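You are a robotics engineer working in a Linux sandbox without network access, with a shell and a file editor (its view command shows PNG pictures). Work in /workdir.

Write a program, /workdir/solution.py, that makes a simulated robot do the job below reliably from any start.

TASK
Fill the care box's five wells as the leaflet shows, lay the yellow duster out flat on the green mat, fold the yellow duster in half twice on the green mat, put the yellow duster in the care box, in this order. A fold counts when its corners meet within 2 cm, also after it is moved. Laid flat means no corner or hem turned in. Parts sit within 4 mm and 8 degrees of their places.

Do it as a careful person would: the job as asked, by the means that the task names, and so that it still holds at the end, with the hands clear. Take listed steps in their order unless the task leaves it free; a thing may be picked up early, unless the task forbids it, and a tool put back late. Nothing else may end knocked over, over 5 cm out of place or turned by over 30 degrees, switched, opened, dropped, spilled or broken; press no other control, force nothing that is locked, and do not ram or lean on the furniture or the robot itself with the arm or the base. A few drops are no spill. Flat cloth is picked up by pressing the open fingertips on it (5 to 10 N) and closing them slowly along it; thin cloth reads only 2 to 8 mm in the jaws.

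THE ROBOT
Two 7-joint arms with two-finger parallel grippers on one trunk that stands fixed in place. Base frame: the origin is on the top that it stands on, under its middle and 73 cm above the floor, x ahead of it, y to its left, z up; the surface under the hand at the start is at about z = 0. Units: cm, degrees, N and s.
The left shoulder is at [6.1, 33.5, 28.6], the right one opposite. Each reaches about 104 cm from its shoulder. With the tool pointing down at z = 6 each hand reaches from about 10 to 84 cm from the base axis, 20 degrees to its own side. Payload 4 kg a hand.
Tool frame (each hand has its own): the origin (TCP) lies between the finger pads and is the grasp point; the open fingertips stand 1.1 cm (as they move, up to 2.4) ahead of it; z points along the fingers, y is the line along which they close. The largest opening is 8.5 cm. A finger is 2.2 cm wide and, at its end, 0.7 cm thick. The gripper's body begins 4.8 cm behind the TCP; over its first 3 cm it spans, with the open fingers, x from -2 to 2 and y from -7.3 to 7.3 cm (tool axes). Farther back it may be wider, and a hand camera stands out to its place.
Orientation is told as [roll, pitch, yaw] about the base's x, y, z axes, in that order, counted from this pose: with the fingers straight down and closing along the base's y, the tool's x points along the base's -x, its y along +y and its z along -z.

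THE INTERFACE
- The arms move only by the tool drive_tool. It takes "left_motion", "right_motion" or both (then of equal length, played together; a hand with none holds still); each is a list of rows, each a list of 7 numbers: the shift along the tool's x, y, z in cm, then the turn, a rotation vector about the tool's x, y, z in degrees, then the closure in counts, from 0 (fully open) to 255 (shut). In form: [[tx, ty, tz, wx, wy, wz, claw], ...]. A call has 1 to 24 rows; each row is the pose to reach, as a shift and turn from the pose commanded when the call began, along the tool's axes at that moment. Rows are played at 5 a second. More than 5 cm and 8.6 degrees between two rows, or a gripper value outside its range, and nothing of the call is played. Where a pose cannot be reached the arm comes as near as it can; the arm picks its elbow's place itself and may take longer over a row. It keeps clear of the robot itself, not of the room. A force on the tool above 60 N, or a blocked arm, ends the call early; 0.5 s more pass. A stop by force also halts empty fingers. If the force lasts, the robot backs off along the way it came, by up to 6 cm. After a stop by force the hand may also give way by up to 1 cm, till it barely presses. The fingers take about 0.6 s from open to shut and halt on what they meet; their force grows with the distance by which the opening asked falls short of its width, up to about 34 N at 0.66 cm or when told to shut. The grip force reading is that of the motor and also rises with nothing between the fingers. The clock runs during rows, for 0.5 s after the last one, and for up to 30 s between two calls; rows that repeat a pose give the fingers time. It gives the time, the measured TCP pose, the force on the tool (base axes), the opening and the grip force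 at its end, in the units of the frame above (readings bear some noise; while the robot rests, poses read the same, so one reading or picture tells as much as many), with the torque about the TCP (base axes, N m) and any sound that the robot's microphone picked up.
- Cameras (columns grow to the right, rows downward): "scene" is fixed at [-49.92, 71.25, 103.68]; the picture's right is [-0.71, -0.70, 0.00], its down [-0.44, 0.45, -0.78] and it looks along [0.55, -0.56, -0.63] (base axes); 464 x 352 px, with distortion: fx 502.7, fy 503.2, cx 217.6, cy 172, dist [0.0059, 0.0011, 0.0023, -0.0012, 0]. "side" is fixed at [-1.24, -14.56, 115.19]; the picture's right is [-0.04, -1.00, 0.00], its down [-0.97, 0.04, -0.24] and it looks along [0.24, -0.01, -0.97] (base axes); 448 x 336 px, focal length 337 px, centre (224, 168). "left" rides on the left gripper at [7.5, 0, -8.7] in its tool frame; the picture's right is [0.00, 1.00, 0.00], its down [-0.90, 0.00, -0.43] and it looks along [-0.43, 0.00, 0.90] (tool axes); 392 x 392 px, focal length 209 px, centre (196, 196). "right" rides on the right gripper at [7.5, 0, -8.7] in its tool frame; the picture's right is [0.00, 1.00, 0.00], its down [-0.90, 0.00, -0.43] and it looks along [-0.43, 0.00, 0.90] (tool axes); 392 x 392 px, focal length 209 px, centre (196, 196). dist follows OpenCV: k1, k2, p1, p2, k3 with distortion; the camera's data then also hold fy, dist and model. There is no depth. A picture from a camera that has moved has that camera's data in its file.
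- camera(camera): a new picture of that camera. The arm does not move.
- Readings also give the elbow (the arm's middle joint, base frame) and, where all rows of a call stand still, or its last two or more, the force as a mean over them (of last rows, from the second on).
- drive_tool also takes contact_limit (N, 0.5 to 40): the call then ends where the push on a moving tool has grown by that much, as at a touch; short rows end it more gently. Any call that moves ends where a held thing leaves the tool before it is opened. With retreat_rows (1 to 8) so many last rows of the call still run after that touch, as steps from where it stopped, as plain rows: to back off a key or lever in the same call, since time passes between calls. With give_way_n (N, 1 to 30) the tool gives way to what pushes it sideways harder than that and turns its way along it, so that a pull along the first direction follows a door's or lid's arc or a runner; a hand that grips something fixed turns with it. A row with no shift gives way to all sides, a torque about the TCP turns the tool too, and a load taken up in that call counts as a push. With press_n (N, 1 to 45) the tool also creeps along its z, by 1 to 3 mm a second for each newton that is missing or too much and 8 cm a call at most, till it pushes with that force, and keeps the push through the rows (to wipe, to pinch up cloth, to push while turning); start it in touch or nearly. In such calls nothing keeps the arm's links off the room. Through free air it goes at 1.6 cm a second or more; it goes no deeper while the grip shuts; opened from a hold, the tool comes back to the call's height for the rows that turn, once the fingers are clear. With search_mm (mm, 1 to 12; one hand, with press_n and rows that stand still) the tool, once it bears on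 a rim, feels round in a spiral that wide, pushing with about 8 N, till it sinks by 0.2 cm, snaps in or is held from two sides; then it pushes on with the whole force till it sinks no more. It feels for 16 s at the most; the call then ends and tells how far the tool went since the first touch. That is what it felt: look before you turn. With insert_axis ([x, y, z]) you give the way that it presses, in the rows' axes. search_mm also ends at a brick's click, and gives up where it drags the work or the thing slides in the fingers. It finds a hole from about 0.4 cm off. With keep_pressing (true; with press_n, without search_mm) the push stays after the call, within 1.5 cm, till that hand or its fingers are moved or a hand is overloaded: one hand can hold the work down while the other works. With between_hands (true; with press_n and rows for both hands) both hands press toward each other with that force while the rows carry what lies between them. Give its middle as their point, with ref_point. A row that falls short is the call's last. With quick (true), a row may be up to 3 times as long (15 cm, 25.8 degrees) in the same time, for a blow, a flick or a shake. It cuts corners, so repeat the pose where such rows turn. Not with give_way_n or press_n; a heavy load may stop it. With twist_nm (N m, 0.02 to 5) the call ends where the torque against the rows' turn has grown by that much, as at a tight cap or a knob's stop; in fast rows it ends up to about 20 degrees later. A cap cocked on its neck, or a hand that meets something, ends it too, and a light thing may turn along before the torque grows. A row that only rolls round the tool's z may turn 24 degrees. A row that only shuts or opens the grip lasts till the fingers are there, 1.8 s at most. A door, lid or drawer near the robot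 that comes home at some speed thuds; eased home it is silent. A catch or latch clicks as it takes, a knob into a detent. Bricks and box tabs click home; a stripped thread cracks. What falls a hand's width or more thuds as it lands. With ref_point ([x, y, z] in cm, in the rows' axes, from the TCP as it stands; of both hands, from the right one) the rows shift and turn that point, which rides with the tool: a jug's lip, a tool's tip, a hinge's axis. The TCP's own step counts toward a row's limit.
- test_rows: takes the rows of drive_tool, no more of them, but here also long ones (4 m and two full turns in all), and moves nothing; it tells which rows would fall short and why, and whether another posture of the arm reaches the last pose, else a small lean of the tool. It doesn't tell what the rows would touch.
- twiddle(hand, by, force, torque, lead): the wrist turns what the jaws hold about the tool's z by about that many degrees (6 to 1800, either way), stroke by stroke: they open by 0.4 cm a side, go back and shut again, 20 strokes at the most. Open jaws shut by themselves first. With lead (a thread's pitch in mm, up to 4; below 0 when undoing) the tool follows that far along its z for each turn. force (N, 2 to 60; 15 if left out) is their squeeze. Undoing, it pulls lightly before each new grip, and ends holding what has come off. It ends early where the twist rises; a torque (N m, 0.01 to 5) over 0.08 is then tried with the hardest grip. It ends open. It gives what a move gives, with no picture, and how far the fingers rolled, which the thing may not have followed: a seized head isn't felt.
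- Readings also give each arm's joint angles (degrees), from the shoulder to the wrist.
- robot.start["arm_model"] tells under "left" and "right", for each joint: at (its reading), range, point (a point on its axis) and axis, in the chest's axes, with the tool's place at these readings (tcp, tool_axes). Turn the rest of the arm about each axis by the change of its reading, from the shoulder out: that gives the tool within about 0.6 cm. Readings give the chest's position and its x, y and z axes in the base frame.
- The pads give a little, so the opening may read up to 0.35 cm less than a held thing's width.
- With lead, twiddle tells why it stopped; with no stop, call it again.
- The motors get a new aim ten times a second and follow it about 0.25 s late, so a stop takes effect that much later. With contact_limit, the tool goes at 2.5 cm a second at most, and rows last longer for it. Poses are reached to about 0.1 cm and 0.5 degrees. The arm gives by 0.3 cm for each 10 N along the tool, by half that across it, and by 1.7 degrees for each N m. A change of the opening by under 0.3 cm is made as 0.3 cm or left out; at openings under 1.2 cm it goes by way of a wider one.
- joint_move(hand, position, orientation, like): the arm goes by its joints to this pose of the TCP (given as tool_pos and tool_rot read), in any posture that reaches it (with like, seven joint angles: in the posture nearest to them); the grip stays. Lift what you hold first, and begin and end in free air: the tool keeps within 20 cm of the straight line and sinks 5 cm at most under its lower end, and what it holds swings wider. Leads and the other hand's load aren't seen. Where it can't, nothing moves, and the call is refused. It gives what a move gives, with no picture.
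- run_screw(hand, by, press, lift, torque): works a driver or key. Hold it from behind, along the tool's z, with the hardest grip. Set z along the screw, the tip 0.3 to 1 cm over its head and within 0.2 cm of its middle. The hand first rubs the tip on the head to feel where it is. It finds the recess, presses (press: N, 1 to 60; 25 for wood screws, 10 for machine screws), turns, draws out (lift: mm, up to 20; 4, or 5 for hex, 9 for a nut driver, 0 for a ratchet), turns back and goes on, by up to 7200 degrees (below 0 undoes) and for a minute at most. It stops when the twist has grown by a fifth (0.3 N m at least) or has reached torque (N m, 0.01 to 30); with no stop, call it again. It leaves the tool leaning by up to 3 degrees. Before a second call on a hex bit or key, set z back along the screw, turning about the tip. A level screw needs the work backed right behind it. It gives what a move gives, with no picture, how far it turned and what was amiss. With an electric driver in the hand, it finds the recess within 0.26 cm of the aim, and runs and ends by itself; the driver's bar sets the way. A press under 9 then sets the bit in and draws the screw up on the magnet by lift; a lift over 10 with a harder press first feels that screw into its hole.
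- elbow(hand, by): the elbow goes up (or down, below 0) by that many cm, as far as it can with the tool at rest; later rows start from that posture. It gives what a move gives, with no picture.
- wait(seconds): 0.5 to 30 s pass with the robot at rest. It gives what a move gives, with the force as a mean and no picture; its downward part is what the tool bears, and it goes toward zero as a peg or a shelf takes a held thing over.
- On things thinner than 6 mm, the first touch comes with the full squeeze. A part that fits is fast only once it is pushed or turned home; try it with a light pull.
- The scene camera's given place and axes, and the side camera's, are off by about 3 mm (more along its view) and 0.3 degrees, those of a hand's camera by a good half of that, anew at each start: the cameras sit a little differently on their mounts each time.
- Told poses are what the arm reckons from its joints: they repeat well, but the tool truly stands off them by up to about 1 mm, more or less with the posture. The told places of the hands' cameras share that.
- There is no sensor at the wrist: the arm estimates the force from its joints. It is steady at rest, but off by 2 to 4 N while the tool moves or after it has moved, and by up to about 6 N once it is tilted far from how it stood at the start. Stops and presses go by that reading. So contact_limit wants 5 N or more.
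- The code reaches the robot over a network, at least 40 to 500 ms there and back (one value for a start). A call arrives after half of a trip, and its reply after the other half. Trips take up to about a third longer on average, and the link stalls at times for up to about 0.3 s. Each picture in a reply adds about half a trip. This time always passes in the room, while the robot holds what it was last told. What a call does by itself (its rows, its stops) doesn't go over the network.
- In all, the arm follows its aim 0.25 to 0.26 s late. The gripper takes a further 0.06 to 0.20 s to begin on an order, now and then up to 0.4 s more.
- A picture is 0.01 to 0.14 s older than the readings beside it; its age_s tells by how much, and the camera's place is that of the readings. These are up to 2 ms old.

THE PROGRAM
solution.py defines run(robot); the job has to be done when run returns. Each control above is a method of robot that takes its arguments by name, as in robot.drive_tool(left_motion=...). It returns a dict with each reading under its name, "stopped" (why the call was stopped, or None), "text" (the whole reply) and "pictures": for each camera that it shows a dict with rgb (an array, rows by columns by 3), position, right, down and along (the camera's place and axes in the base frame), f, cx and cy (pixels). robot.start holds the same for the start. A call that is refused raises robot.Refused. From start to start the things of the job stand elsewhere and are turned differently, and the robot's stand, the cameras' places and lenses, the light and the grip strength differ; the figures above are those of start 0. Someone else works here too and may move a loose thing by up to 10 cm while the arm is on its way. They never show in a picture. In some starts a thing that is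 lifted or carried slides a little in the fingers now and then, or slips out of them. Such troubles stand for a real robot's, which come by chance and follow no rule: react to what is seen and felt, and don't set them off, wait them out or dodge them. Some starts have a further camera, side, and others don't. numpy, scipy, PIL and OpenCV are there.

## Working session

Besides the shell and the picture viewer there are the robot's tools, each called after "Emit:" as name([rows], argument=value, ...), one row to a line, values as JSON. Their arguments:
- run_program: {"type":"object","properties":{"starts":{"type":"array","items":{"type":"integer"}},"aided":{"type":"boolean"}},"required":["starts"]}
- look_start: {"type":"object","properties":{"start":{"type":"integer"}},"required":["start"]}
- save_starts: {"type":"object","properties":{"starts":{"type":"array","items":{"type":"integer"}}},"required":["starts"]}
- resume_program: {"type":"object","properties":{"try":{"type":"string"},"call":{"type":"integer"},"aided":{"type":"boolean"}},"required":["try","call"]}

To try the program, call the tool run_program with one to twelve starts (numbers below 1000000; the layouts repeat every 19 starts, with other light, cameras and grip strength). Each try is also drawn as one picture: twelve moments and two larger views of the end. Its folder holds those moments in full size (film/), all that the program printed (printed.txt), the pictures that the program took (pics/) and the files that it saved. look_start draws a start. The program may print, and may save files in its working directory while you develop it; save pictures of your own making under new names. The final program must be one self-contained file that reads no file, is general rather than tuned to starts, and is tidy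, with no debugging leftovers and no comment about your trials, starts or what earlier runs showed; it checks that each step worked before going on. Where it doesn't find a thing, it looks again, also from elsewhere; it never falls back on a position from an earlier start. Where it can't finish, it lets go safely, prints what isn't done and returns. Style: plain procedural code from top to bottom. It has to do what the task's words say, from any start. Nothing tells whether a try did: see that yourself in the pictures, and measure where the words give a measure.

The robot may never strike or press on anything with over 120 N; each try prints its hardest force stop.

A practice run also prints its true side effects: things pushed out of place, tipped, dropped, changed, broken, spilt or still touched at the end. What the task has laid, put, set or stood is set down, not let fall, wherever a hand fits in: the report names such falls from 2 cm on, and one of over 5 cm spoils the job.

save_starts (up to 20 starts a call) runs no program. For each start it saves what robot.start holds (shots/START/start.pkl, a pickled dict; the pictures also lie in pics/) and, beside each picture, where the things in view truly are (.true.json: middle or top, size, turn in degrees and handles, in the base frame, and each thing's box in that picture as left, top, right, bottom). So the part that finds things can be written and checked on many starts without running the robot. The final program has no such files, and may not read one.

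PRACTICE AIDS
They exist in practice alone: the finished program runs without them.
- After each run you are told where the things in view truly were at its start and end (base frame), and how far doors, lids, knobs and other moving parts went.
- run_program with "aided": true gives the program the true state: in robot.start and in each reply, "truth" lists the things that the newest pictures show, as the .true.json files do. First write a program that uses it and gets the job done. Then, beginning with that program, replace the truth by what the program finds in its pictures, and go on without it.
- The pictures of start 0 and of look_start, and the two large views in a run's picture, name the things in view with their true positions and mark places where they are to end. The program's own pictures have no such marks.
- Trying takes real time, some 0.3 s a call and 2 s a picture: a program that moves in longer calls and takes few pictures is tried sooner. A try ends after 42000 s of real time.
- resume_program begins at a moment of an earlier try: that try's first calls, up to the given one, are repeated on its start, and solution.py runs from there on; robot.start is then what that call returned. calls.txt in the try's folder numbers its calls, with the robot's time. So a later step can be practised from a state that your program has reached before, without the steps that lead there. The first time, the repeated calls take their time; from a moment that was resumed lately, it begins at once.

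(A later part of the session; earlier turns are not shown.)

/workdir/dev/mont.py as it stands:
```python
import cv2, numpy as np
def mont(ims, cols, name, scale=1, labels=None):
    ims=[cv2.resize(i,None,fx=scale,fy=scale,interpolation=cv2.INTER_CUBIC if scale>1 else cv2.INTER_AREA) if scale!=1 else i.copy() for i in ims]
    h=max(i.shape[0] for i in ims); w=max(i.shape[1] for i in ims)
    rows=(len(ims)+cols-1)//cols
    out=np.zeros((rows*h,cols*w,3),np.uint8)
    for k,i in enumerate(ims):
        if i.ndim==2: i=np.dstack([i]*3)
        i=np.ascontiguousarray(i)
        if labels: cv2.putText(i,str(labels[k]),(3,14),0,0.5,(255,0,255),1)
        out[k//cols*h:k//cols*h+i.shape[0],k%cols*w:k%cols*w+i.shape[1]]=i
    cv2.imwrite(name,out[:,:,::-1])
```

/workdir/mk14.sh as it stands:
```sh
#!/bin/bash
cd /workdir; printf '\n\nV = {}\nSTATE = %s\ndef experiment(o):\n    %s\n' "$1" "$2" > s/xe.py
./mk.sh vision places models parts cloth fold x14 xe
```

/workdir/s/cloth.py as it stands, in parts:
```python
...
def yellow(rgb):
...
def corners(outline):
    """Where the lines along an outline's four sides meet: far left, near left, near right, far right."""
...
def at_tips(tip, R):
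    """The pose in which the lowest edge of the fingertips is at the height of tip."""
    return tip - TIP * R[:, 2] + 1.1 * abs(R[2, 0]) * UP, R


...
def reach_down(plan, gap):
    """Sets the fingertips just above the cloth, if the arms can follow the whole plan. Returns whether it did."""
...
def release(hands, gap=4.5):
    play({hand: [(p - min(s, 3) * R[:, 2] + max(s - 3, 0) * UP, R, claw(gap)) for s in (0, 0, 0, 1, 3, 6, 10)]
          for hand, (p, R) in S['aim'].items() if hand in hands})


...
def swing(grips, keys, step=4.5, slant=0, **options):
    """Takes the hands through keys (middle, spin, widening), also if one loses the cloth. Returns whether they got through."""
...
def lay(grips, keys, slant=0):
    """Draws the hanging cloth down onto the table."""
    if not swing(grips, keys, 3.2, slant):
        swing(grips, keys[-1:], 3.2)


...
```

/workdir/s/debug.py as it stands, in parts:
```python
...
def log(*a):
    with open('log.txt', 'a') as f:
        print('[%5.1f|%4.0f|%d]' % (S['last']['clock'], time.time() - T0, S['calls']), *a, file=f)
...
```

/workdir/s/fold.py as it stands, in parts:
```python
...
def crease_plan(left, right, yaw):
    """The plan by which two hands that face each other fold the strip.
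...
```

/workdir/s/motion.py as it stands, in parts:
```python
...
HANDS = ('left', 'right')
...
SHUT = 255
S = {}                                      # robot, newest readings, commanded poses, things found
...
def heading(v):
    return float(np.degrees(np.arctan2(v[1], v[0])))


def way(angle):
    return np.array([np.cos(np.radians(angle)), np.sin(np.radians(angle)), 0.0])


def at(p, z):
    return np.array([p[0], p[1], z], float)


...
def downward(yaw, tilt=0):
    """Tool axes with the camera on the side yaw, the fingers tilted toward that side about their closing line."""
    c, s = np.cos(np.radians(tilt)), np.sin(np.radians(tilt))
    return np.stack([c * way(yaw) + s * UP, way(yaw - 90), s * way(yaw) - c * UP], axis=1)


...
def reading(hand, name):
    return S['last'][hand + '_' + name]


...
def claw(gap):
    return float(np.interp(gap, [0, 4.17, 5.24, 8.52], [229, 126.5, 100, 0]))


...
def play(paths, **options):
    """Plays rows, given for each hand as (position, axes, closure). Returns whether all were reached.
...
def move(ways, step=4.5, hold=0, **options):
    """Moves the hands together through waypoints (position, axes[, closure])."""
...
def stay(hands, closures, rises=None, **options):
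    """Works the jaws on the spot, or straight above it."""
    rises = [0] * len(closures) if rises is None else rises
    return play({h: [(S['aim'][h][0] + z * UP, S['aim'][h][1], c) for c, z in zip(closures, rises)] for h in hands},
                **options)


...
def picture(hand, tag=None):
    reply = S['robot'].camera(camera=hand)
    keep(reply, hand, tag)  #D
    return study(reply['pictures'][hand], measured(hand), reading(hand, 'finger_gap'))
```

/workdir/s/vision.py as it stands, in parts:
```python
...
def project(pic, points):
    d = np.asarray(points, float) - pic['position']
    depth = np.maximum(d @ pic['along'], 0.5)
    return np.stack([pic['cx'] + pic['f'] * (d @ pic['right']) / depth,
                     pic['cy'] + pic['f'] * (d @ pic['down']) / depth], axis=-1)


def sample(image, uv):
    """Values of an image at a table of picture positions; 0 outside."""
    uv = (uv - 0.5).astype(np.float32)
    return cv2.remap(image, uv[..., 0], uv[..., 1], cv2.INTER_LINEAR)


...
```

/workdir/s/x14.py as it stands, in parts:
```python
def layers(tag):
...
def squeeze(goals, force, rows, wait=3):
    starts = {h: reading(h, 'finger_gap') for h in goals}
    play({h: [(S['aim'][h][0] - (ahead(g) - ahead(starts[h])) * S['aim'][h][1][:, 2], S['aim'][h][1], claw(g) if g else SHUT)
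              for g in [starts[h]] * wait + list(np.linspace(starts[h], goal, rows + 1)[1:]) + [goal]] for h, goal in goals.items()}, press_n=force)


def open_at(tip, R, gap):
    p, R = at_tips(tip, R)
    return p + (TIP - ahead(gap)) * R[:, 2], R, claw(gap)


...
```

```bash
cd /workdir; sed -n '/^def trail/,$p' bak/s_046/fold.py; cat bak/s_046/x1[0-2].py | head -0; ls bak/s_046 bak/s_047; diff bak/s_046/fold.py bak/s_047/fold.py; grep -h "RESULT" runs/046_start72/log.txt runs/046_start74/log.txt; grep -c . runs/04[12]_start10/log.txt
```

```text
def trail(outline, places, tag):
    """Takes the packet by the middle of its second crease and trails it through places, which also squares its layers."""
    _, _, near_right, far_right = corners(outline)
    yaw = heading(far_right - near_right)
    place = on_cloth((far_right + near_right) / 2 + 0.85 * way(yaw + 90), 3)
    plan = dict(cost=0, poses={'right': leaning('right', place, yaw, 7 * way(yaw - 90))}, grips={'right': (ORIGIN, yaw)},
                lift=[(at(place, 6), 0, 0)], lay=[(p, S['box'][1] - yaw, 0) for p in places])
    if reach_down(plan, 3.1):
        pinch(['right'], 3.1, 8, {'right': way(yaw + 90)})
        du('taken'); picture('right', 'ridge_s')  #D
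        if reading('right', 'finger_gap') > TWO_LAYERS:
            swing(plan['grips'], plan['lift'] + plan['lay'], step=2.5)
            du('carried'); picture('right', 'carried')  #D
        release(['right'], 5)
    return look_at_duster(at(places[-1] + 6 * way(90), floor_under(places[-1][None])[0] + 0.55), 32, 'right', tag=tag)


def lies_in_box(outline):
    local = (outline - in_box([3.1, 0, 0])) @ turn(UP, S['box'][1])
    return (np.abs(local[:, :2]) < [10.3, 11.9]).all()


def put_duster_away():
    """Spreads, folds and stows the duster. Where a step goes wrong it begins again with the spreading."""
    shape = look_at_duster(on_mat(-8, 33), 46, tag='heap')
    S.update(held=[], trail=90)
    for allowance in (0, 0.1, 0.2, 0.3, 0.4, 0.5):
        S['done'] = 1
        outline = spread(shape)
        log('RESULT flat')  #D
        S['done'] = 2
        shape = fold_once(outline)
        pairs('fold1')  #D
        if not is_folded(shape['outline'], SIDE / 2, SIDE, allowance):
            continue
        shape = fold_again(shape['outline'])
        pairs('fold2')  #D
        for _ in range(3):
            if is_folded(shape['outline'], SIDE / 2, SIDE / 2, allowance + 0.1) and lies_on_mat(shape['outline']):
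                S['done'] = 3
                shape = trail(shape['outline'], [in_box([3.1, y, z]) for y, z in ((10, 8), (0, 7), (-4, 4), (-6, 2.4))], 'stow')
                pairs('stow')  #D
                if is_folded(shape['outline'], SIDE / 2, SIDE / 2, allowance) and lies_in_box(shape['outline']):
                    return
    raise Failed('the duster does not stay folded')


bak/s_046:
cloth.py
debug.py
fold.py
main.py
models.py
motion.py
parts.py
places.py
vision.py
x1.py
x10.py
x2.py
x3.py
x4.py
x5.py
x6.py
x7.py
x8.py
x9.py

bak/s_047:
cloth.py
debug.py
fold.py
main.py
models.py
motion.py
parts.py
places.py
vision.py
x1.py
x10.py
x11.py
x2.py
x3.py
x4.py
x5.py
x6.py
x7.py
x8.py
x9.py
17c17
<     left, right = ((far + near) / 2 + unit(far - near) * sense * max(0, SIDE - dist(far, near)) / 2
---
>     left, right = ((far + near) / 2 + unit(far - near) * (sense * max(0, SIDE - dist(far, near)) / 2 - 0.25)
[440.4|2323|209] RESULT flat
[473.0|2541|222] RESULT fold1 [0.8, 0.9, 31.4, 31.6, 31.7, 31.9]
[519.7|2872|245] RESULT fold2 [0.9, 1.0, 1.1, 1.1, 1.4, 1.4]
[538.4|2989|257] RESULT trailC [0.8, 0.9, 1.1, 1.2, 1.4, 1.4]
[562.6|3167|270] RESULT trailB [1.0, 1.1, 1.2, 1.7, 2.1, 2.7]
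[581.3|3305|282] RESULT stow [0.6, 0.7, 0.7, 1.3, 1.4, 1.7]
[365.4|1661|216] RESULT flat
[396.1|1871|229] RESULT fold1 [0.6, 1.1, 30.7, 31.1, 31.8, 32.2]
[451.7|2370|252] RESULT fold2 [0.4, 1.4, 1.9, 1.9, 2.4, 2.7]
[469.7|2514|265] RESULT trailB [0.7, 0.7, 1.2, 2.5, 2.7, 3.4]
[485.2|2639|277] RESULT stow [0.5, 0.6, 1.0, 2.4, 2.7, 2.9]
runs/041_start10/log.txt:25
runs/042_start10/log.txt:24
```

```bash
cd /workdir; cut -c1-220 runs/041_start10/log.txt | tail -25; echo; cut -c1-220 runs/042_start10/log.txt | tail -40; echo; sed -n '/RESULT fold2/,$p' runs/046_start72/log.txt | cut -c1-220 | head -30
```

```text
[191.7|   3|1] start duster [[36.8, 46.1, 0.3], [36.3, 46.5, 0.3], [35.9, 14.9, 1.0], [36.5, 14.8, 0.3]] 1.8 0.51
[191.7|   3|1] GRIPS [50.3  30.66  0.73] [37.04 30.96  5.38] cost 0 spin 1 (-1, -12) (179, -20)
[214.0| 201|7] pinched [0.55] [0.53] gap 4.4 F 6
[215.7| 228|9] arch duster [[39.1, 43.3, 0.3], [38.9, 43.5, 0.4], [38.7, 17.9, 1.0], [39.1, 17.6, 0.3]] 6.7 0.42
[215.7| 228|9] ARCH [38.74 30.67  0.  ] 26.70000000000038
[227.4| 388|13] GAPS [0.53, 0.43]
[227.4| 392|14] ridge duster [[39.0, 43.2, 0.3], [38.7, 43.2, 0.3], [38.2, 18.6, 1.0], [38.6, 18.4, 0.3]] 4.8 0.42
[231.5| 456|15] hang duster [[35.2, 47.0, 3.9], [35.0, 50.0, 4.9], [34.7, 46.0, 4.3], [35.5, 47.0, 3.4]] 18.9 0.08
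[234.4| 502|16] laid duster [[34.7, 30.8, 0.3], [34.5, 30.3, 0.8], [34.3, 29.2, 0.3], [35.3, 30.5, 0.3]] 4.6 0.23
[234.4| 502|16] GAPS [0.53, 0.48]
[242.2| 564|22] TEST right hand would fall short: row 9, 10 (row 9: joint 7 at its end (1 is at the shoulder); short by 0.3 cm and 87.0 degrees; another posture of the arm reaches the last pose)
[242.2| 566|23] TEST right hand would fall short: row 9, 10 (row 9: joint 7 at its end (1 is at the shoulder); short by 1.2 cm and 85.0 degrees; another posture of the arm reaches the last pose)
[242.2| 569|24] TEST right hand would fall short: row 9, 10 (row 9: joint 7 at its end (1 is at the shoulder); short by 1.2 cm and 88.0 degrees; another posture of the arm reaches the last pose)
[242.2| 574|25] TEST right hand would fall short: row 4, 5, 6, 7, 8, 9, 10 (row 4: the arm would meet the other arm; short by 5.3 cm and 23.0 degrees; another posture of the arm reaches the last pose)
[242.2| 577|26] TEST right hand would fall short: row 9, 10 (row 9: joint 7 at its end (1 is at the shoulder); short by 2.5 cm and 89.0 degrees; another posture of the arm reaches the last pose)
[257.3| 615|32] fold2 duster [[34.7, 30.7, 0.3], [34.5, 30.3, 0.9], [34.2, 29.1, 0.3], [35.3, 30.4, 0.3]] 2.6 0.27
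[257.3| 615|32] area 261 sides, cuts [16.4 15.8 16.4 16.1] [0.3 0.6 0.4 0.2]
[257.3| 615|32] RESULT fold2 [0.7, 0.7, 1.0, 1.4, 1.7, 1.7]
[257.3| 615|32] GRIPS [44.23 16.39  0.85] cost 0 spin 0 (9, 0)
[266.4| 699|38] pinched [0.72] [0.65] gap 3.1 F 8
[266.4| 699|38] taken duster [[34.7, 31.0, 0.4], [34.5, 30.6, 0.9], [34.2, 29.4, 0.3], [35.3, 30.7, 0.3]] 4.1 0.25
[270.1| 748|40] carried duster [[36.1, 4.6, 1.0], [36.4, 4.8, 1.5], [35.4, 3.8, 0.9], [36.4, 4.6, 0.9]] 3.9 0.25
[274.1| 767|44] stow duster [[36.1, 4.6, 1.0], [36.4, 4.8, 1.5], [35.4, 3.7, 0.9], [36.4, 4.5, 0.9]] 2.6 0.26
[274.1| 767|44] area 261 sides, cuts [16.3 16.5 16.1 15.8] [0.3 0.8 0.1 0.3]
[274.1| 767|44] RESULT stow [0.3, 0.6, 0.7, 1.1, 1.3, 1.6]

[191.7|   2|1] start duster [[36.8, 46.1, 0.3], [36.3, 46.5, 0.3], [35.9, 14.9, 1.0], [36.5, 14.8, 0.3]] 1.8 0.51
[191.7|   2|1] GRIPS [50.3  30.66  0.73] [37.04 30.96  5.38] cost 0 spin 1 (-1, -12) (179, -20)
[208.9| 101|7] pinched [0.4] [0.4] gap 4.4 F 6
[210.5| 124|9] arch duster [[39.2, 43.0, 0.3], [39.0, 43.2, 0.4], [38.6, 18.4, 1.0], [39.0, 18.1, 0.3]] 6.9 0.41
[210.5| 124|9] ARCH [38.94 30.77  0.  ] 25.900000000000368
[222.7| 266|13] GAPS [0.4, 0.48]
[222.7| 269|14] ridge duster [[38.0, 41.8, 0.3], [37.9, 41.9, 0.4], [37.9, 19.2, 1.0], [38.3, 19.0, 0.3]] 4.9 0.39
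[226.8| 322|15] hang duster [[34.1, 47.0, 5.2], [33.8, 50.0, 6.1], [34.5, 46.1, 4.6], [35.3, 47.0, 4.1]] 19.2 0.09
[231.3| 388|16] laid duster [[33.7, 29.4, 0.4], [33.7, 29.3, 0.6], [34.0, 29.2, 0.3], [34.7, 30.1, 0.4]] 5.2 0.24
[231.3| 388|16] GAPS [0.4, 0.48]
[239.4| 431|22] TEST right hand would fall short: row 8, 9, 10 (row 8: joint 7 at its end (1 is at the shoulder); short by 0.5 cm and 8.0 degrees; another posture of the arm reaches the last pose)
[239.4| 432|23] TEST right hand would fall short: row 8, 9, 10 (row 8: joint 7 at its end (1 is at the shoulder); short by 1.7 cm and 10.0 degrees; another posture of the arm reaches the last pose)
[239.4| 433|24] TEST right hand would fall short: row 8, 9, 10 (row 8: joint 7 at its end (1 is at the shoulder); short by 1.4 cm and 8.0 degrees; another posture of the arm reaches the last pose)
[239.4| 435|25] TEST right hand would fall short: row 5, 6, 7, 8, 9, 10 (row 5: the arm would meet the robot's body; short by 2.1 cm and 22.0 degrees; another posture of the arm reaches the last pose)
[253.2| 472|31] fold2 duster [[33.7, 29.4, 0.4], [33.7, 29.3, 0.7], [34.0, 29.2, 0.3], [34.7, 30.1, 0.4]] 1.6 0.27
[253.2| 472|31] area 262 sides, cuts [16.6 16.2 16.2 16.1] [0.6 0.6 0.5 0.3]
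[253.2| 472|31] RESULT fold2 [0.3, 0.4, 0.5, 1.1, 1.2, 1.3]
[253.2| 472|31] GRIPS [43.91 15.68  0.85] cost 0 spin 0 (10, 0)
[262.2| 556|37] pinched [0.65] [0.43] gap 3.1 F 8
[262.2| 556|37] taken duster [[33.8, 29.3, 0.4], [33.7, 29.2, 0.8], [34.0, 29.0, 0.3], [34.8, 29.9, 0.4]] 4.0 0.24
[265.9| 614|39] carried duster [[36.0, 4.0, 1.0], [36.3, 4.3, 1.5], [36.1, 3.6, 0.9], [36.9, 4.3, 1.0]] 4.0 0.24
[270.0| 639|43] stow duster [[36.0, 4.0, 1.0], [36.3, 4.3, 1.4], [36.1, 3.6, 0.9], [36.9, 4.3, 1.0]] 2.4 0.26
[270.0| 639|43] area 262 sides, cuts [16.3 16.4 16.3 15.8] [0.4 0.7 0.3 0. ]
[270.0| 639|43] RESULT stow [0.4, 0.6, 0.7, 0.9, 0.9, 1.1]

[519.7|2872|245] RESULT fold2 [0.9, 1.0, 1.1, 1.1, 1.4, 1.4]
[519.7|2872|245] GRIPS [43.27 20.61  0.85] cost 0 spin 0 (9, 0)
[529.4|2931|250] pinched [0.61] [0.4] gap 3.1 F 8
[529.4|2931|250] taken duster [[33.9, 35.5, 0.7], [35.3, 35.4, 0.6], [34.3, 34.6, 0.3], [34.5, 34.9, 1.2]] 4.0 0.24
[532.8|2963|252] carried duster [[36.2, 20.2, 0.6], [37.6, 20.0, 0.6], [36.5, 19.2, 0.3], [36.6, 19.7, 1.1]] 4.0 0.25
[538.4|2989|257] trailC duster [[36.2, 20.2, 0.6], [37.6, 20.0, 0.6], [36.5, 19.2, 0.3], [36.6, 19.7, 1.1]] 1.8 0.27
[538.4|2989|257] area 251 sides, cuts [16.  15.9 16.1 15.3] [0.3 0.4 0.1 0.1]
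[538.4|2989|257] RESULT trailC [0.8, 0.9, 1.1, 1.2, 1.4, 1.4]
[538.4|2989|257] GRIPS [43.98  4.88  0.85] cost 0 spin 0 (0, 0)
[548.4|3060|262] pinched [0.72] [0.55] gap 3.1 F 8
[548.4|3060|262] taken duster [[36.3, 20.9, 0.6], [37.7, 20.6, 0.6], [36.6, 19.9, 0.3], [36.7, 20.4, 1.1]] 4.0 0.25
[556.5|3140|265] carried duster [[37.1, 23.4, 0.7], [37.7, 22.7, 0.5], [36.4, 21.6, 0.3], [38.0, 23.5, 1.3]] 3.9 0.25
[562.6|3167|270] trailB duster [[37.1, 23.5, 0.7], [37.7, 22.7, 0.5], [36.4, 21.6, 0.3], [38.0, 23.6, 1.3]] 2.2 0.27
[562.6|3167|270] area 252 sides, cuts [15.8 16.2 16.1 15.5] [0.1 0.9 0.3 0.3]
[562.6|3167|270] RESULT trailB [1.0, 1.1, 1.2, 1.7, 2.1, 2.7]
[562.6|3167|270] GRIPS [43.98  7.83  0.85] cost 0 spin 0 (-4, 0)
[572.5|3239|275] pinched [0.68] [0.65] gap 3.1 F 8
[572.5|3239|275] taken duster [[37.0, 24.1, 0.8], [37.6, 23.4, 0.5], [36.3, 22.4, 0.3], [37.8, 24.2, 1.3]] 4.1 0.25
[576.5|3279|277] carried duster [[35.9, -5.5, 1.4], [36.5, -5.8, 1.2], [35.4, -6.5, 0.9], [36.4, -5.5, 1.8]] 4.1 0.24
[581.3|3305|282] stow duster [[35.9, -5.5, 1.4], [36.5, -5.8, 1.2], [35.4, -6.6, 0.9], [36.4, -5.5, 1.8]] 2.5 0.26
[581.3|3305|282] area 254 sides, cuts [16.3 15.9 15.9 15.6] [0.2 0.6 0.1 0.6]
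[581.3|3305|282] RESULT stow [0.6, 0.7, 0.7, 1.3, 1.4, 1.7]
[581.3|3305|282] DONE
```

```bash
cd /workdir; for d in runs/046_*; do echo $d $(grep -h "RESULT \(fold2\|trail\|stow\)" $d/log.txt | sed 's/.*RESULT //; s/\[.*, / /; s/\]//' | tr '\n' ';'); done; cat bak/s_046/x10.py
```

```text
runs/046_start69 fold2 3.8;trailA 2.2;trailB 2.7;stow 3.2;
runs/046_start70 fold2 2.5;trailC 2.5;trailB 3.3;stow 3.4;
runs/046_start71 fold2 1.5;trailC 1.6;trailB 1.4;stow 1.3;
runs/046_start72 fold2 1.4;trailC 1.4;trailB 2.7;stow 1.7;
runs/046_start73 fold2 2.5;trailA 2.4;trailB 3.3;stow 3.0;
runs/046_start74 fold2 2.7;trailB 3.4;stow 2.9;
runs/046_start75 fold2 20.2;
runs/046_start76 fold2 1.2;trailC 1.3;trailB 3.1;stow 2.1;
runs/046_start77 fold2 2.3;trailB 2.6;stow 2.6;
runs/046_start78 fold2 16.7;trailC 16.2;trailB 16.3;stow 16.8;
runs/046_start79 fold2 2.5;trailB 2.6;stow 2.8;
runs/046_start80 fold2 1.8;trailA 1.7;trailB 1.7;stow 1.5;


V = dict(inset=1.6, tilt=-12)
WAYS = dict(A=((-10, 8), (-14.5, 6), (-17.5, 2.4)), C=((-5, 11.5), (-12, 10), (-17.5, 2.4)),
            B=((-12, 14), (0, 17.5), (14, 17.5), (13, 15), (5, 12.5), (-11.5, 4), (-15, 2.4)))


def iron(outline):
    C = np.array(true('yellow duster')['own_corners']); k = C[:, 2].argmax()
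    if C[k, 2] < 0.9:
        return False
    index = int(np.linalg.norm(corners(outline) - C[k], axis=1).argmin()); hand = HANDS[index // 2]
    place, shift = corner_stroke(outline, index, 5.5, 2.2)
    keys = [(at(place, 16), 0, 0)]
    stand_by(other(hand))
    if not first_reached(pinch_plans({hand: (on_cloth(place), heading(shift), 2, shift)}, keys, keys), 1.3):
        return False
    du('iron0')
    play({hand: [(S['aim'][hand][0] + f * shift, S['aim'][hand][1], claw(1.3 + f * 4.4)) for f in [0, 0, *np.linspace(0, 0.5, 5), 0.5]]}, press_n=4)
    picture(hand, 'iron')
    play({hand: [(S['aim'][hand][0] + (f - 0.5) * shift, S['aim'][hand][1], claw(1.3 + f * 4.4)) for f in [0.5] * 4 + [*np.linspace(0.5, 0.9, 8)] + [0.9] * 4]}, press_n=25)
    show(hand, 'ironed'); picture(hand, 'iron')
    play({hand: [(measured(hand)[0] + z * UP, S['aim'][hand][1], S['claw'][hand]) for z in (1, 3, 6, 10)]})
    log('IRON', k, C[k], true('yellow duster')['own_corners'][k])
    return True


def put_duster_away():
    shape = look_at_duster(on_mat(-8, 33), 46, tag='heap')
    S.update(held=[], trail=90)
    n = int(round(S['robot'].start['left_tool_pos'][0] * 100))
    for attempt in range(9):
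        outline = spread(shape)
        if time.time() - T0 < LIMIT - 600 and iron(outline):
            shape = look_at_duster(on_mat(0, 0), tag='ironed')
            sides, cuts = measures(shape['outline'])
            outline = shape['outline'] if sides.min() > 30 and cuts.max() < 1 else spread(shape)
        log('RESULT flat')
        n += 1; V.update((dict(inset=1.6, tilt=-12), dict(inset=0.9, tilt=-6))[n % 2]); first = 'ACAB'[n // 2 % 4]; log('VAR', V, first)
        shape = fold_once(outline)
        pairs('fold1')
        if not is_folded(shape['outline'], SIDE / 2, SIDE, 0.1):
            continue
        shape = fold_again(shape['outline'])
        pairs('fold2')
        for name in (first + 'B')[:1 + (first != 'B')]:
            if is_folded(shape['outline'], SIDE / 2, SIDE / 2, 1.5):
                shape = trail(shape['outline'], [on_mat(4.6, y, z) for y, z in WAYS[name][name == first == 'B':]], 'trail' + name)
                pairs('trail' + name)
        if is_folded(shape['outline'], SIDE / 2, SIDE / 2, 1.5):
            shape = trail(shape['outline'], [in_box([3.1, y, z]) for y, z in ((10, 8), (0, 7), (-4, 4), (-6, 2.4))], 'stow')
            pairs('stow')
        if time.time() - T0 > LIMIT - 1500:
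            return
```

```bash
cd /workdir; python3 dev/t45.py 047+051 v | grep "fold1 \|=>" | cut -c1-170; sed -n 281,288p s/cloth.py; cat dev/t31.py
```

```text
90  flat@1930/90 fold1@2226/103 [0.5, 0.9 flat@4406/233 fold1@4652/246 [0.6, 0.7 fold2@5317/296 [1, 2, 3, 0] => 1.6 [0.55][0.48] [0.48,0.43][0.48,0.43][52.9430.785.35][40
      fold1  L3-L4 [ 0.4  0.4] L2-L1 [ 0.5  0.5] z [ 0.4  0.3  0.3  0.3] L3 [ 36.9  47.3] L2 [ 36.9  15.6]
93  flat@1107/85 fold1@1288/98 [0.4, 1.1 fold2@1986/118 [2, 3, 0, 1] => 1.7 [0.51][0.51] [0.51,0.48] [0.51,0.45]
      fold1  L3-L4 [ 0.0  0.3] L2-L1 [ 0.3  0.2] z [ 1.4  0.3  0.3  0.4] L3 [ 36.2  31.0] L2 [36.3 -0.5]
93  flat@3333/196 fold1@3567/210 [0.3, 0.5 fold2@4057/230 [0, 1, 2, 3] => 13.3 [0.7][0.26] [0.26,0.64] [0.26,0.29]
      fold1  L3-L4 [ 0.2 -0.2] L2-L1 [ 0.5 -0.1] z [ 0.4  0.3  0.3  0.3] L3 [ 36.1  30.6] L2 [36.3 -0.6]
94  flat@1358/101 fold1@1593/114 [0.4, 0.8 fold2@2388/144 [2, 3, 0, 1] => 7.0 [0.4][0.35] [0.35,1.09] [0.35,0.4] [0.35,0.4]
      fold1  L3-L4 [ 0.2  0.3] L2-L1 [ 0.7  0.4] z [ 0.4  0.3  0.3  0.3] L3 [ 35.0  31.6] L2 [ 35.6   0.3]
95  flat@1121/82 fold1@1271/95 [0.5, 0.6 fold2@1827/117 [1, 2, 3, 0] => 5.1 [1.03][0.97] [0.97,0.4] [0.97,0.4]
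      fold1  L3-L4 [ 0.3  0.5] L2-L1 [ 0.5  0.2] z [ 0.6  0.7  0.3  0.3] L3 [ 36.5  21.4] L2 [ 36.7 -10.5]
95  flat@3875/254 fold1@4034/267 [0.6, 1.7 fold2@4678/287 [3, 0, 1, 2] => 4.2 [0.29][0.29] [0.29,0.4] [0.29,0.4]
      fold1  L3-L4 [-0.4  0.6] L2-L1 [ 0.6  0.0] z [ 2.0  0.5  0.5  0.5] L3 [ 36.7  21.4] L2 [ 36.8 -10.3]
96  flat@1365/96 fold1@1587/109 [0.4, 0.9 fold2@2233/129 [3, 0, 1, 2] => 3.8 [0.77][0.56] [0.56,0.45] [0.56,0.45]
      fold1  L3-L4 [ 0.7  0.6] L2-L1 [ 0.4  0.1] z [ 0.5  0.3  0.3  0.3] L3 [ 36.9  26.3] L2 [36.8 -5.5]
97  flat@1372/105 fold1@1587/118 [0.5, 1.7 fold2@2113/138 [3, 0, 1, 2] => 3.8 [0.37][0.37] [0.37,0.55] [0.37,0.55]
      fold1  L3-L4 [ 0.1  0.4] L2-L1 [ 0.4  0.3] z [ 1.9  0.3  0.3  0.3] L3 [ 36.4  36.5] L2 [ 36.8   5.2]
97  flat@5544/387 fold1@5684/400 [1.2, 2.8 fold2@6149/420 [3, 0, 1, 2] => 4.0 [0.48][0.44] [0.44,0.39] [0.44,0.39]
      fold1  L3-L4 [-0.1  2.1] L2-L1 [-0.3  1.1] z [ 2.1  0.3  0.3  0.6] L3 [ 36.8  36.1] L2 [ 37.6   4.7]
98  flat@1221/94 fold1@1430/107 [0.5, 0.5 fold2@1986/127 [2, 1, 0, 3] => 2.1 [0.36][0.36] [0.36,0.4] [0.36,0.4]
      fold1  L3-L4 [ 0.4 -0.2] L2-L1 [ 0.4  0.3] z [ 0.6  0.5  0.3  0.3] L3 [ 36.8  36.8] L2 [ 36.9   5.4]
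99  flat@1099/86 fold1@1268/99 [0.4, 0.5 fold2@1840/127 [1, 2, 3, 0] => 4.1 [0.28][0.28] [0.28,0.36] [0.28,0.32]
      fold1  L3-L4 [ 0.2  0.3] L2-L1 [ 0.0 -0.1] z [ 0.6  0.3  0.6  1.0] L3 [ 36.5  46.0] L2 [ 36.4  14.2]
100  flat@3295/284 fold1@3451/297 [0.9, 1.7 fold2@4159/325 [0, 1, 2, 3] => 5.0 [0.32][0.32] [0.32,0.51] [0.32,0.48]
      fold1  L3-L4 [ 0.4  1.1] L2-L1 [ 0.5  0.3] z [ 2.0  0.8  0.3  1.0] L3 [ 37.1  46.5] L2 [ 37.0  15.0]
101  flat@2141/128 fold1@2419/141 [0.7, 6.6 fold2@3045/161 [1, 2, 3, 0] => 2.8 [0.32][0.32] [0.32,0.48] [0.32,0.44]
      fold1  L3-L4 [ 0.6  0.1] L2-L1 [ 4.7  4.6] z [ 0.6  0.3  0.3  0.3] L3 [ 37.0  26.8] L2 [41.6 -0.2]
102  flat@952/79 fold1@1188/92 [0.3, 1.1 fold2@1737/112 [1, 2, 3, 0] => 6.2 [0.35][0.35] [0.35,0.43] [0.35,0.43]
      fold1  L3-L4 [ 0.2  1.0] L2-L1 [ 0.2 -0.2] z [ 0.6  0.3  0.3  0.4] L3 [ 36.7  26.2] L2 [36.8 -5.5]
102  flat@3667/232 fold1@3882/245 [0.2, 0.4 fold2@4727/265 [2, 1, 0, 3] => 4.0 [0.68][0.49] [0.49,0.65] [0.49,0.49]
      fold1  L3-L4 [ 0.2 -0.1] L2-L1 [ 0.4 -0.1] z [ 0.4  0.3  0.3  0.4] L3 [ 37.1  26.3] L2 [36.8 -5.4]
103  flat@1264/110 fold1@1471/123 [0.4, 0.6 fold2@2154/143 [3, 0, 1, 2] => 1.3 [0.36][0.36] [0.36,0.43] [0.36,0.43]
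      fold1  L3-L4 [ 0.4  0.4] L2-L1 [ 0.4  0.1] z [ 0.4  0.3  0.3  0.4] L3 [ 36.9  36.1] L2 [ 37.3   4.5]
104  flat@1132/85 fold1@1358/98 [0.8, 0.9 fold2@2090/126 [3, 0, 1, 2] => 2.3 [0.32][0.32] [0.32,0.4] [0.32,0.4]
      fold1  L3-L4 [ 0.7  0.4] L2-L1 [ 0.6  0.4] z [ 0.7  0.3  0.3  0.6] L3 [ 35.3  41.8] L2 [ 35.3  10.1]
104  flat@3782/230 fold1@3994/243 [0.5, 1.4 fold2@4743/263 [1, 0, 3, 2] => 2.0 [0.36][0.36] [0.36,0.4] [0.36,0.4]
      fold1  L3-L4 [ 1.1  0.1] L2-L1 [ 0.4  0.3] z [ 1.2  0.3  0.6  0.7] L3 [ 35.9  41.6] L2 [ 35.4  10.1]

def swing(grips, keys, step=4.5, slant=0, **options):
    """Takes the hands through keys (middle, spin, widening), also if one loses the cloth. Returns whether they got through."""
    fine = [keys[0]]
    for a, b in zip(keys, keys[1:]):
        count = int(np.ceil(max(np.linalg.norm(b[0] - a[0]) / 9, abs(b[1] - a[1]) / 20, abs(b[2] - a[2]) / 6, 0.1)))
        fine += [[u + (v - u) * (k + 1) / count for u, v in zip(a, b)] for k in range(count)]
    ways = {hand: hold_poses(hand, grip, fine, slant) for hand, grip in grips.items()}
import sys,glob,pickle,cv2; sys.path.insert(0,'dev')
from mont import mont
fs=[f for d in sys.argv[1].split('+') for f in sorted(glob.glob('runs/'+d+'*/p[0-9]*.pkl')) if any(t in f.split('/')[-1] for t in sys.argv[2].split(','))]
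x0,y0,x1,y1=map(int,sys.argv[5].split(','))
mont([cv2.resize(pickle.load(open(f,'rb'))['pic']['rgb'][y0:y1,x0:x1].copy(),None,fx=float(sys.argv[4]),fy=float(sys.argv[4]),interpolation=cv2.INTER_CUBIC) for f in fs],int(sys.argv[3]),'v/a.png',1,labels=[f.split('start')[1][:2]+' '+f.split('/')[-1][:-4] for f in fs])
```

```bash
cd /workdir; ls runs/054_start87 runs/050_start87 runs/046_start72 | tr '\n' ' '; cat runs/054_start87/log.txt | cut -c1-200 | grep -v TEST
```

```text
runs/046_start72: calls.txt film film.png log.txt p01_first.pkl p02_first.pkl p03_leaflet.pkl p04_survey.pkl p05_survey.pkl p06_over_jar.pkl p07_held_jar.pkl p08_over_bot.pkl p09_held_bot.pkl p10_over_gre.pkl p11_held_gre.pkl p12_over_blu.pkl p13_held_blu.pkl p14_over_cor.pkl p15_held_cor.pkl p16_view.pkl p17_heap.pkl p18_op.pkl p19_op.pkl p20_op.pkl p21_op.pkl p22_smooth.pkl p23_fold1.pkl p24_down_l.pkl p25_ridge_l.pkl p26_down_r.pkl p27_arch.pkl p28_ridge_r.pkl p29_laid_r.pkl p30_fold2.pkl p31_ridge_s.pkl p32_carried.pkl p33_trailC.pkl p34_ridge_s.pkl p35_carried.pkl p36_trailB.pkl p37_ridge_s.pkl p38_carried.pkl p39_stow.pkl pics printed.txt solution.py  runs/050_start87: calls.txt film film.png log.txt pics printed.txt solution.py  runs/054_start87: calls.txt film film.png log.txt p01_start.pkl p02_first.pkl p03_arch.pkl p04_second.pkl p05_ridge_r.pkl p06_laid_r.pkl p07_free.pkl pics printed.txt solution.py [209.3|   2|1] GRIPS [48.93 26.   -0.11] [36.92 25.8  -0.45] cost 0 spin -0 (0, -9) (-180, -12)
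[223.7|  75|6] before L3-L4 [ 0.5 -0.3 -0.1] L2-L1 [ 0.7 -0.3 -0.2] z [0.4 0.3 0.8 1. ] L3 [35.1 41. ] L2 [35.6  9.5]
[227.7| 139|7] first  L3-L4 [ 0.4 -0.2 -0.1] L2-L1 [ 0.3 -0.2 -0.1] z [0.4 0.3 0.8 0.9] L3 [35.7 38.7] L2 [36.2 12.3]
[227.7| 141|8] GAPS [0.41, 3.29]
[229.9| 173|9] lifted L3-L4 [ 0.4 -0.2 -0.1] L2-L1 [ 0.3 -0.1 -0.1] z [0.4 0.3 0.8 0.9] L3 [36.5 37.8] L2 [37.8 13. ]
[229.9| 175|10] GAPS [0.41, 8.23]
[233.0| 218|11] second L3-L4 [ 0.3 -0.3 -0.1] L2-L1 [ 0.3 -0.4 -0.1] z [0.4 0.3 0.7 0.8] L3 [35.7 35.6] L2 [36.4 15.8]
[236.7| 263|13] GAPS [0.41, 0.43]
[236.7| 265|14] ridge  L3-L4 [ 0.4 -0.3 -0.1] L2-L1 [ 0.5 -0.6 -0.2] z [0.4 0.3 0.7 0.9] L3 [34.8 34.1] L2 [36.7 15.3]
[239.6| 321|15] hang   y [ 0.67  2.38  0.88 -3.93] x [-1.2 -0.  -0.2  1.4] z [7.7 6.1 4.6 7.4] MAX 6.6 D 2.20
[242.9| 386|16] laid   y [ 0.9  0.3  1.7 -2.9] x [-1.57 -0.98 -0.38  2.92] z [0.3 0.3 0.3 0.3] MAX 5.9 D 2.00
[242.9| 386|16] GAPS [0.41, 0.43]
[245.6| 420|18] free   y [ 0.93  0.43  1.62 -2.97] x [-1.45 -1.05 -0.25  2.75] z [0.3 0.3 0.3 0.3] MAX 5.7 D 2.05
```

```bash
cd /workdir; python3 dev/t31.py 046_start7 arch,ridge_r 6 1.3 96,60,296,300
```

```text
(no output)
```

View /workdir/v/a.png

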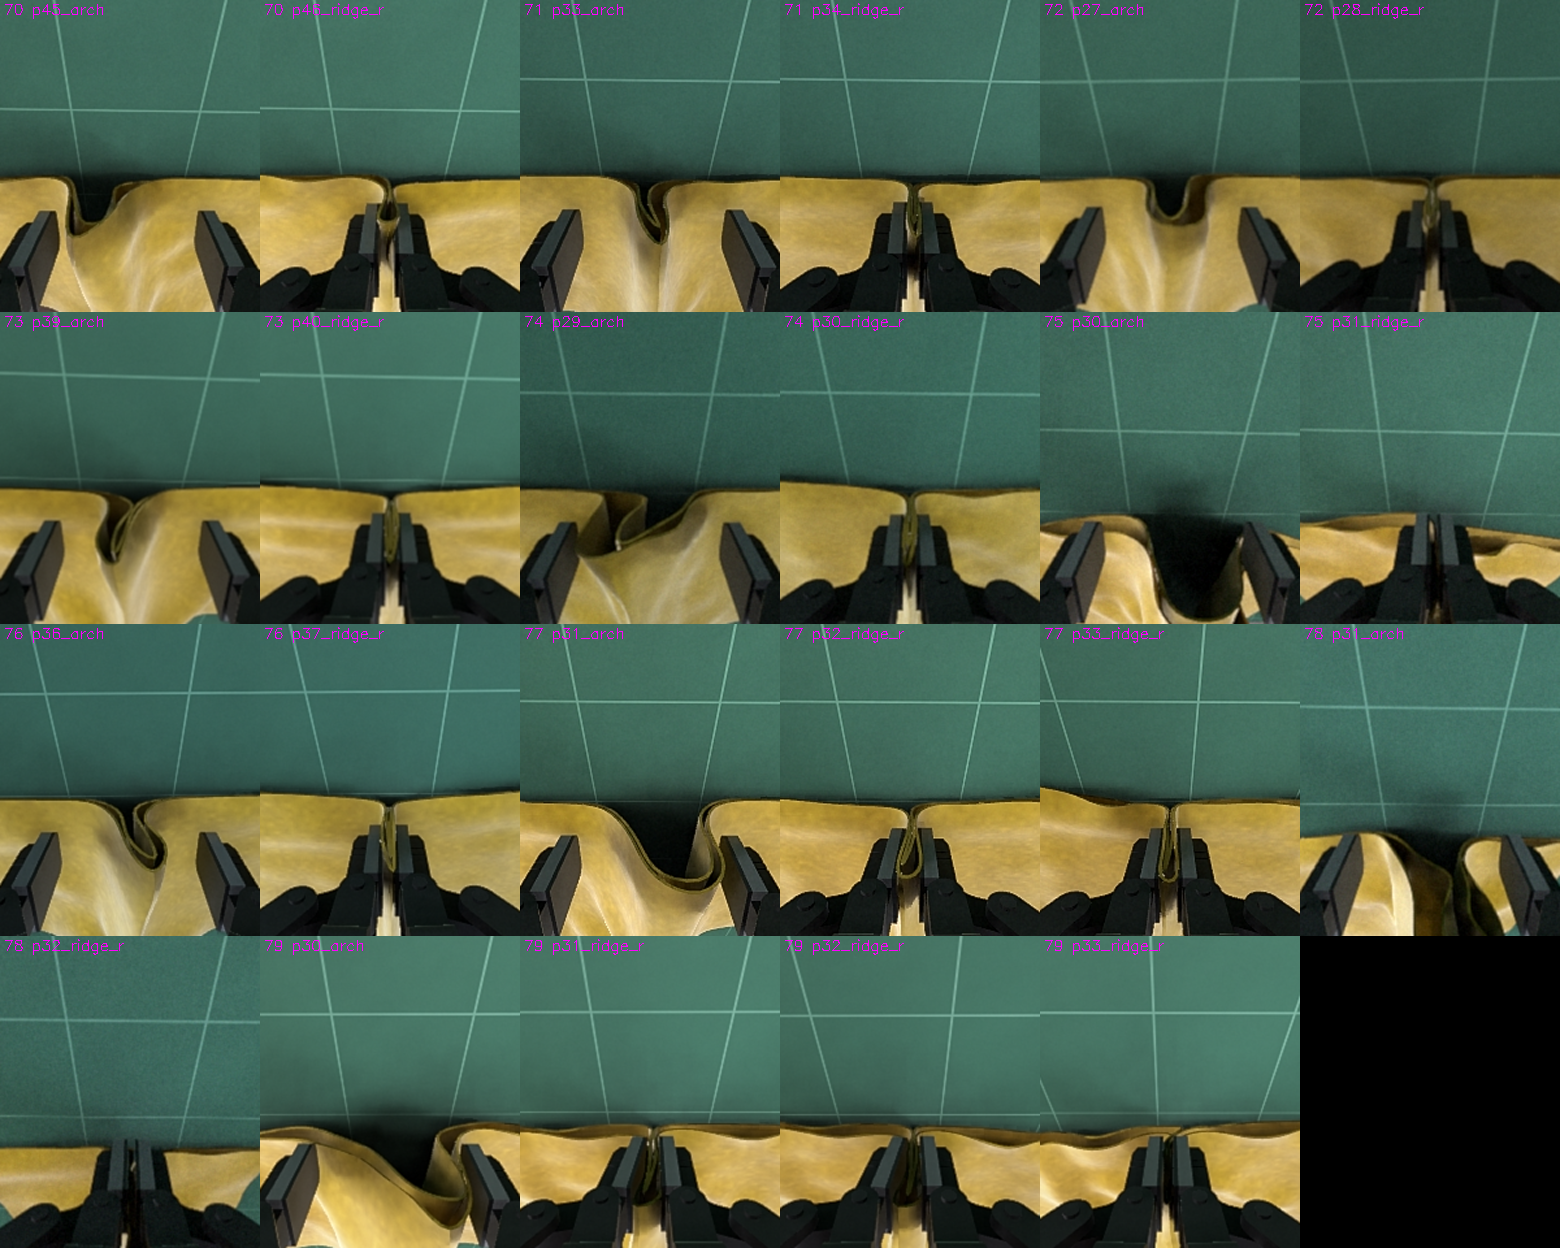

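```bash
cd /workdir; cp bak/s_050/fold.py s/fold.py; cat >> s/x14.py <<'E'


def hem_at(pic, place, yaw, offsets=(-5, -4, -3, 3, 4, 5)):
    steps = np.arange(-4, 5, 0.05)
    places = at(place, 0.3) + steps[:, None, None] * way(yaw) + np.array(offsets)[:, None] * way(yaw + 90)
    cloth = sample(yellow(pic['rgb'].astype(np.float32)) * pic['open'], project(pic, places)) > 0.5
    log('EDGE', steps[cloth.argmax(axis=0)])
    return place + np.median(steps[cloth.argmax(axis=0)[cloth.any(axis=0)]] if cloth.any() else 0) * way(yaw)


def hemgrip(outline, lbite=5, force=6, lean=-28, into=2.0, inset=1.25, asides=(0.6, 0.3), lift=6.5, stop=3.2, height=0.7, draw=1.0, overlap=1.3):
    far_left, near_left, near_right, far_right = corners(outline)
    far, near = (far_left + far_right) / 2, (near_left + near_right) / 2
    yaw = heading(far - near)
    back = way(yaw)
    near = near + asides[1] * way(yaw + 90)
    left, right = far + asides[0] * way(yaw + 90) - inset * back, near + into * back
    axes = {'left': downward(yaw, -9), 'right': downward(yaw + 180, lean)}
    poses = {'left': open_at(at(left, 0.45), axes['left'], lbite)[:2], 'right': open_at(at(right, 0.45), axes['right'], 8.2)[:2]}
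    assert reach_down(dict(crease_plan(left, right, yaw), poses=poses), 8.2)
    play({h: [(*S['aim'][h], claw(g))] * 2 for h, g in zip(HANDS, (lbite, 8.2))})
    layers('before')
    squeeze({'left': 0, 'right': stop}, force, 8)
    layers('first'); picture('right', 'first'); log('GAPS', [reading(h, 'finger_gap') for h in HANDS])
    play({'left': [(*at_tips(at(left + f * draw * back, z), downward(yaw, -9 - 8 * f)), SHUT) for z, f in zip(np.linspace(0.7, lift, 7), np.linspace(0, 1, 7))] + [(*at_tips(at(left + draw * back, lift), downward(yaw, -17)), SHUT)] * 2,
          'right': [(*at_tips(at(right, z), axes['right']), claw(stop)) for z in (0.8, 1.1, 1.1)]})
    left = left + draw * back
    layers('lifted'); hem = hem_at(picture('right', 'arch'), near, yaw); log('GAPS', [reading(h, 'finger_gap') for h in HANDS])
    right = hem + (overlap - 1.1 * np.cos(np.radians(lean))) * back
    move({'right': [at_tips(at(right, height), axes['right'])]}, step=0.7, hold=2)
    picture('right', 'poised')
    stay(['right'], [claw(2.4), claw(1.7), claw(1.3), SHUT, SHUT])
    log('GAPS', [reading(h, 'finger_gap') for h in HANDS]); picture('right', 'ridge_r')
    if 0.2 < reading('right', 'finger_gap') < 0.9:
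        plan = crease_plan(left, right, yaw)
        layers('ridge'); swing(plan['grips'], plan['lift'], step=3.2, hold=1)
        layers('hang'); picture('right', 'hang')
        lay(plan['grips'], plan['lay'], plan['slant']); layers('laid')
        log('GAPS', [reading(h, 'finger_gap') for h in HANDS]); picture('right', 'laid_r')
        release(HANDS, 4)
        layers('free'); picture('right', 'free')
E
./mk14.sh 87 "hemgrip(o)"
```

```text
(no output)
```

Emit:
resume_program(try="047_start87", call=98, aided=true)

```text
start 87: the program ran to its end; ended at 259 s after 20 calls; force stops 0; side effects: none; picture: runs/055_start87/film.png
truly, at the start (base frame, cm): oak oil bottle middle [16.0, -5.3, 5.3], turned 88.0 degrees; beeswax jar middle [9.0, -7.3, 2.4], turned 81.0 degrees; green touch-up pot middle [15.5, -23.0, 2.8], turned 50.0 degrees; blue touch-up pot middle [4.2, 10.0, 2.8], turned -114.0 degrees; cork block middle [7.8, -17.2, 3.5], turned 1.0 degrees; yellow duster middle [21.0, 59.2, 1.7], its own corners [[29.1, 60.4, 0.1], [20.1, 58.9, 0.1], [8.2, 60.8, 0.1], [24.6, 69.7, 0.1]], 31% lying open; green mat top [34.5, 28.5, 0.2], turned -90.0 degrees; care box top [39.1, -8.5, 0.8], turned -90.0 degrees; care box middle [36.0, -8.5, 1.8], turned -90.0 degrees; care leaflet middle [60.4, -14.0, 13.3], turned -90.0 degrees
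truly, at the end (base frame, cm): oak oil bottle middle [16.0, -5.3, 5.3], turned 88.0 degrees; beeswax jar middle [9.0, -7.3, 2.4], turned 81.0 degrees; green touch-up pot middle [15.5, -23.0, 2.8], turned 50.0 degrees; blue touch-up pot middle [4.2, 10.0, 2.8], turned -114.0 degrees; cork block middle [7.8, -17.2, 3.5], turned 1.0 degrees; yellow duster middle [39.2, 31.7, 0.9], its own corners [[31.2, 38.1, 0.3], [32.7, 34.1, 0.3], [31.7, 39.6, 0.3], [33.0, 40.4, 0.3]], 27% lying open; green mat top [34.5, 28.5, 0.2], turned -90.0 degrees; care box top [39.1, -8.5, 0.8], turned -90.0 degrees; care box middle [36.0, -8.5, 1.8], turned -90.0 degrees; care leaflet middle [60.4, -14.0, 13.3], turned -90.0 degrees
 before L3-L4 [ 0.5 -0.3 -0.1] L2-L1 [ 0.6 -0.2 -0.2] z [0.4 0.3 0.8 1. ] L3 [35.1 41. ] L2 [36.1  9.6]
 first  L3-L4 [ 0.4 -0.3 -0.1] L2-L1 [ 0.3 -0.2 -0.3] z [0.4 0.3 0.6 0.9] L3 [35.4 38.8] L2 [36.  12.1]
 GAPS [0.77, 3.43]
 SHORT [50.51 26.02  8.07] [35.32 25.61  3.13] stopped in row 7 (right hand): the held thing left the tool; the commanded pose is now the measured one
 lifted L3-L4 [ 0.4 -0.3 -0.1] L2-L1 [ 0.3 -0.3 -0.1] z [0.4 0.3 0.8 0.9] L3 [38.5 38.5] L2 [38.  12.9]
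 EDGE [ 2.4   2.3  -4.   -4.    2.95  2.95]
 GAPS [0.36, 3.36]
 GAPS [0.36, 0.43]
 ridge  L3-L4 [ 0.5  0.  -0.1] L2-L1 [ 0.   0.2 -0.2] z [0.4 0.3 0.7 0.9] L3 [38.4 37.9] L2 [37.2 14.9]
 hang   y [ 0.8  1.3  0.1 -2.2] x [ 0.2  1.1 -0.7 -0.6] z [4.1 2.9 4.3 5.3] MAX 4.6 D 1.10
 laid   y [ 1.62  2.32  0.02 -3.98] x [-0.43  0.77 -0.93  0.58] z [0.3 0.3 0.3 0.3] MAX 6.3 D 2.35
 GAPS [0.36, 0.43]
 free   y [ 1.55  2.35  0.05 -3.95] x [-0.45  0.85 -0.95  0.55] z [0.3 0.3 0.3 0.3] MAX 6.3 D 2.40
```

```bash
cd /workdir; python3 dev/t31.py 055 first,arch,poised,ridge_r,hang,laid_r,free 4 1.3 46,40,346,392
```

```text
(no output)
```

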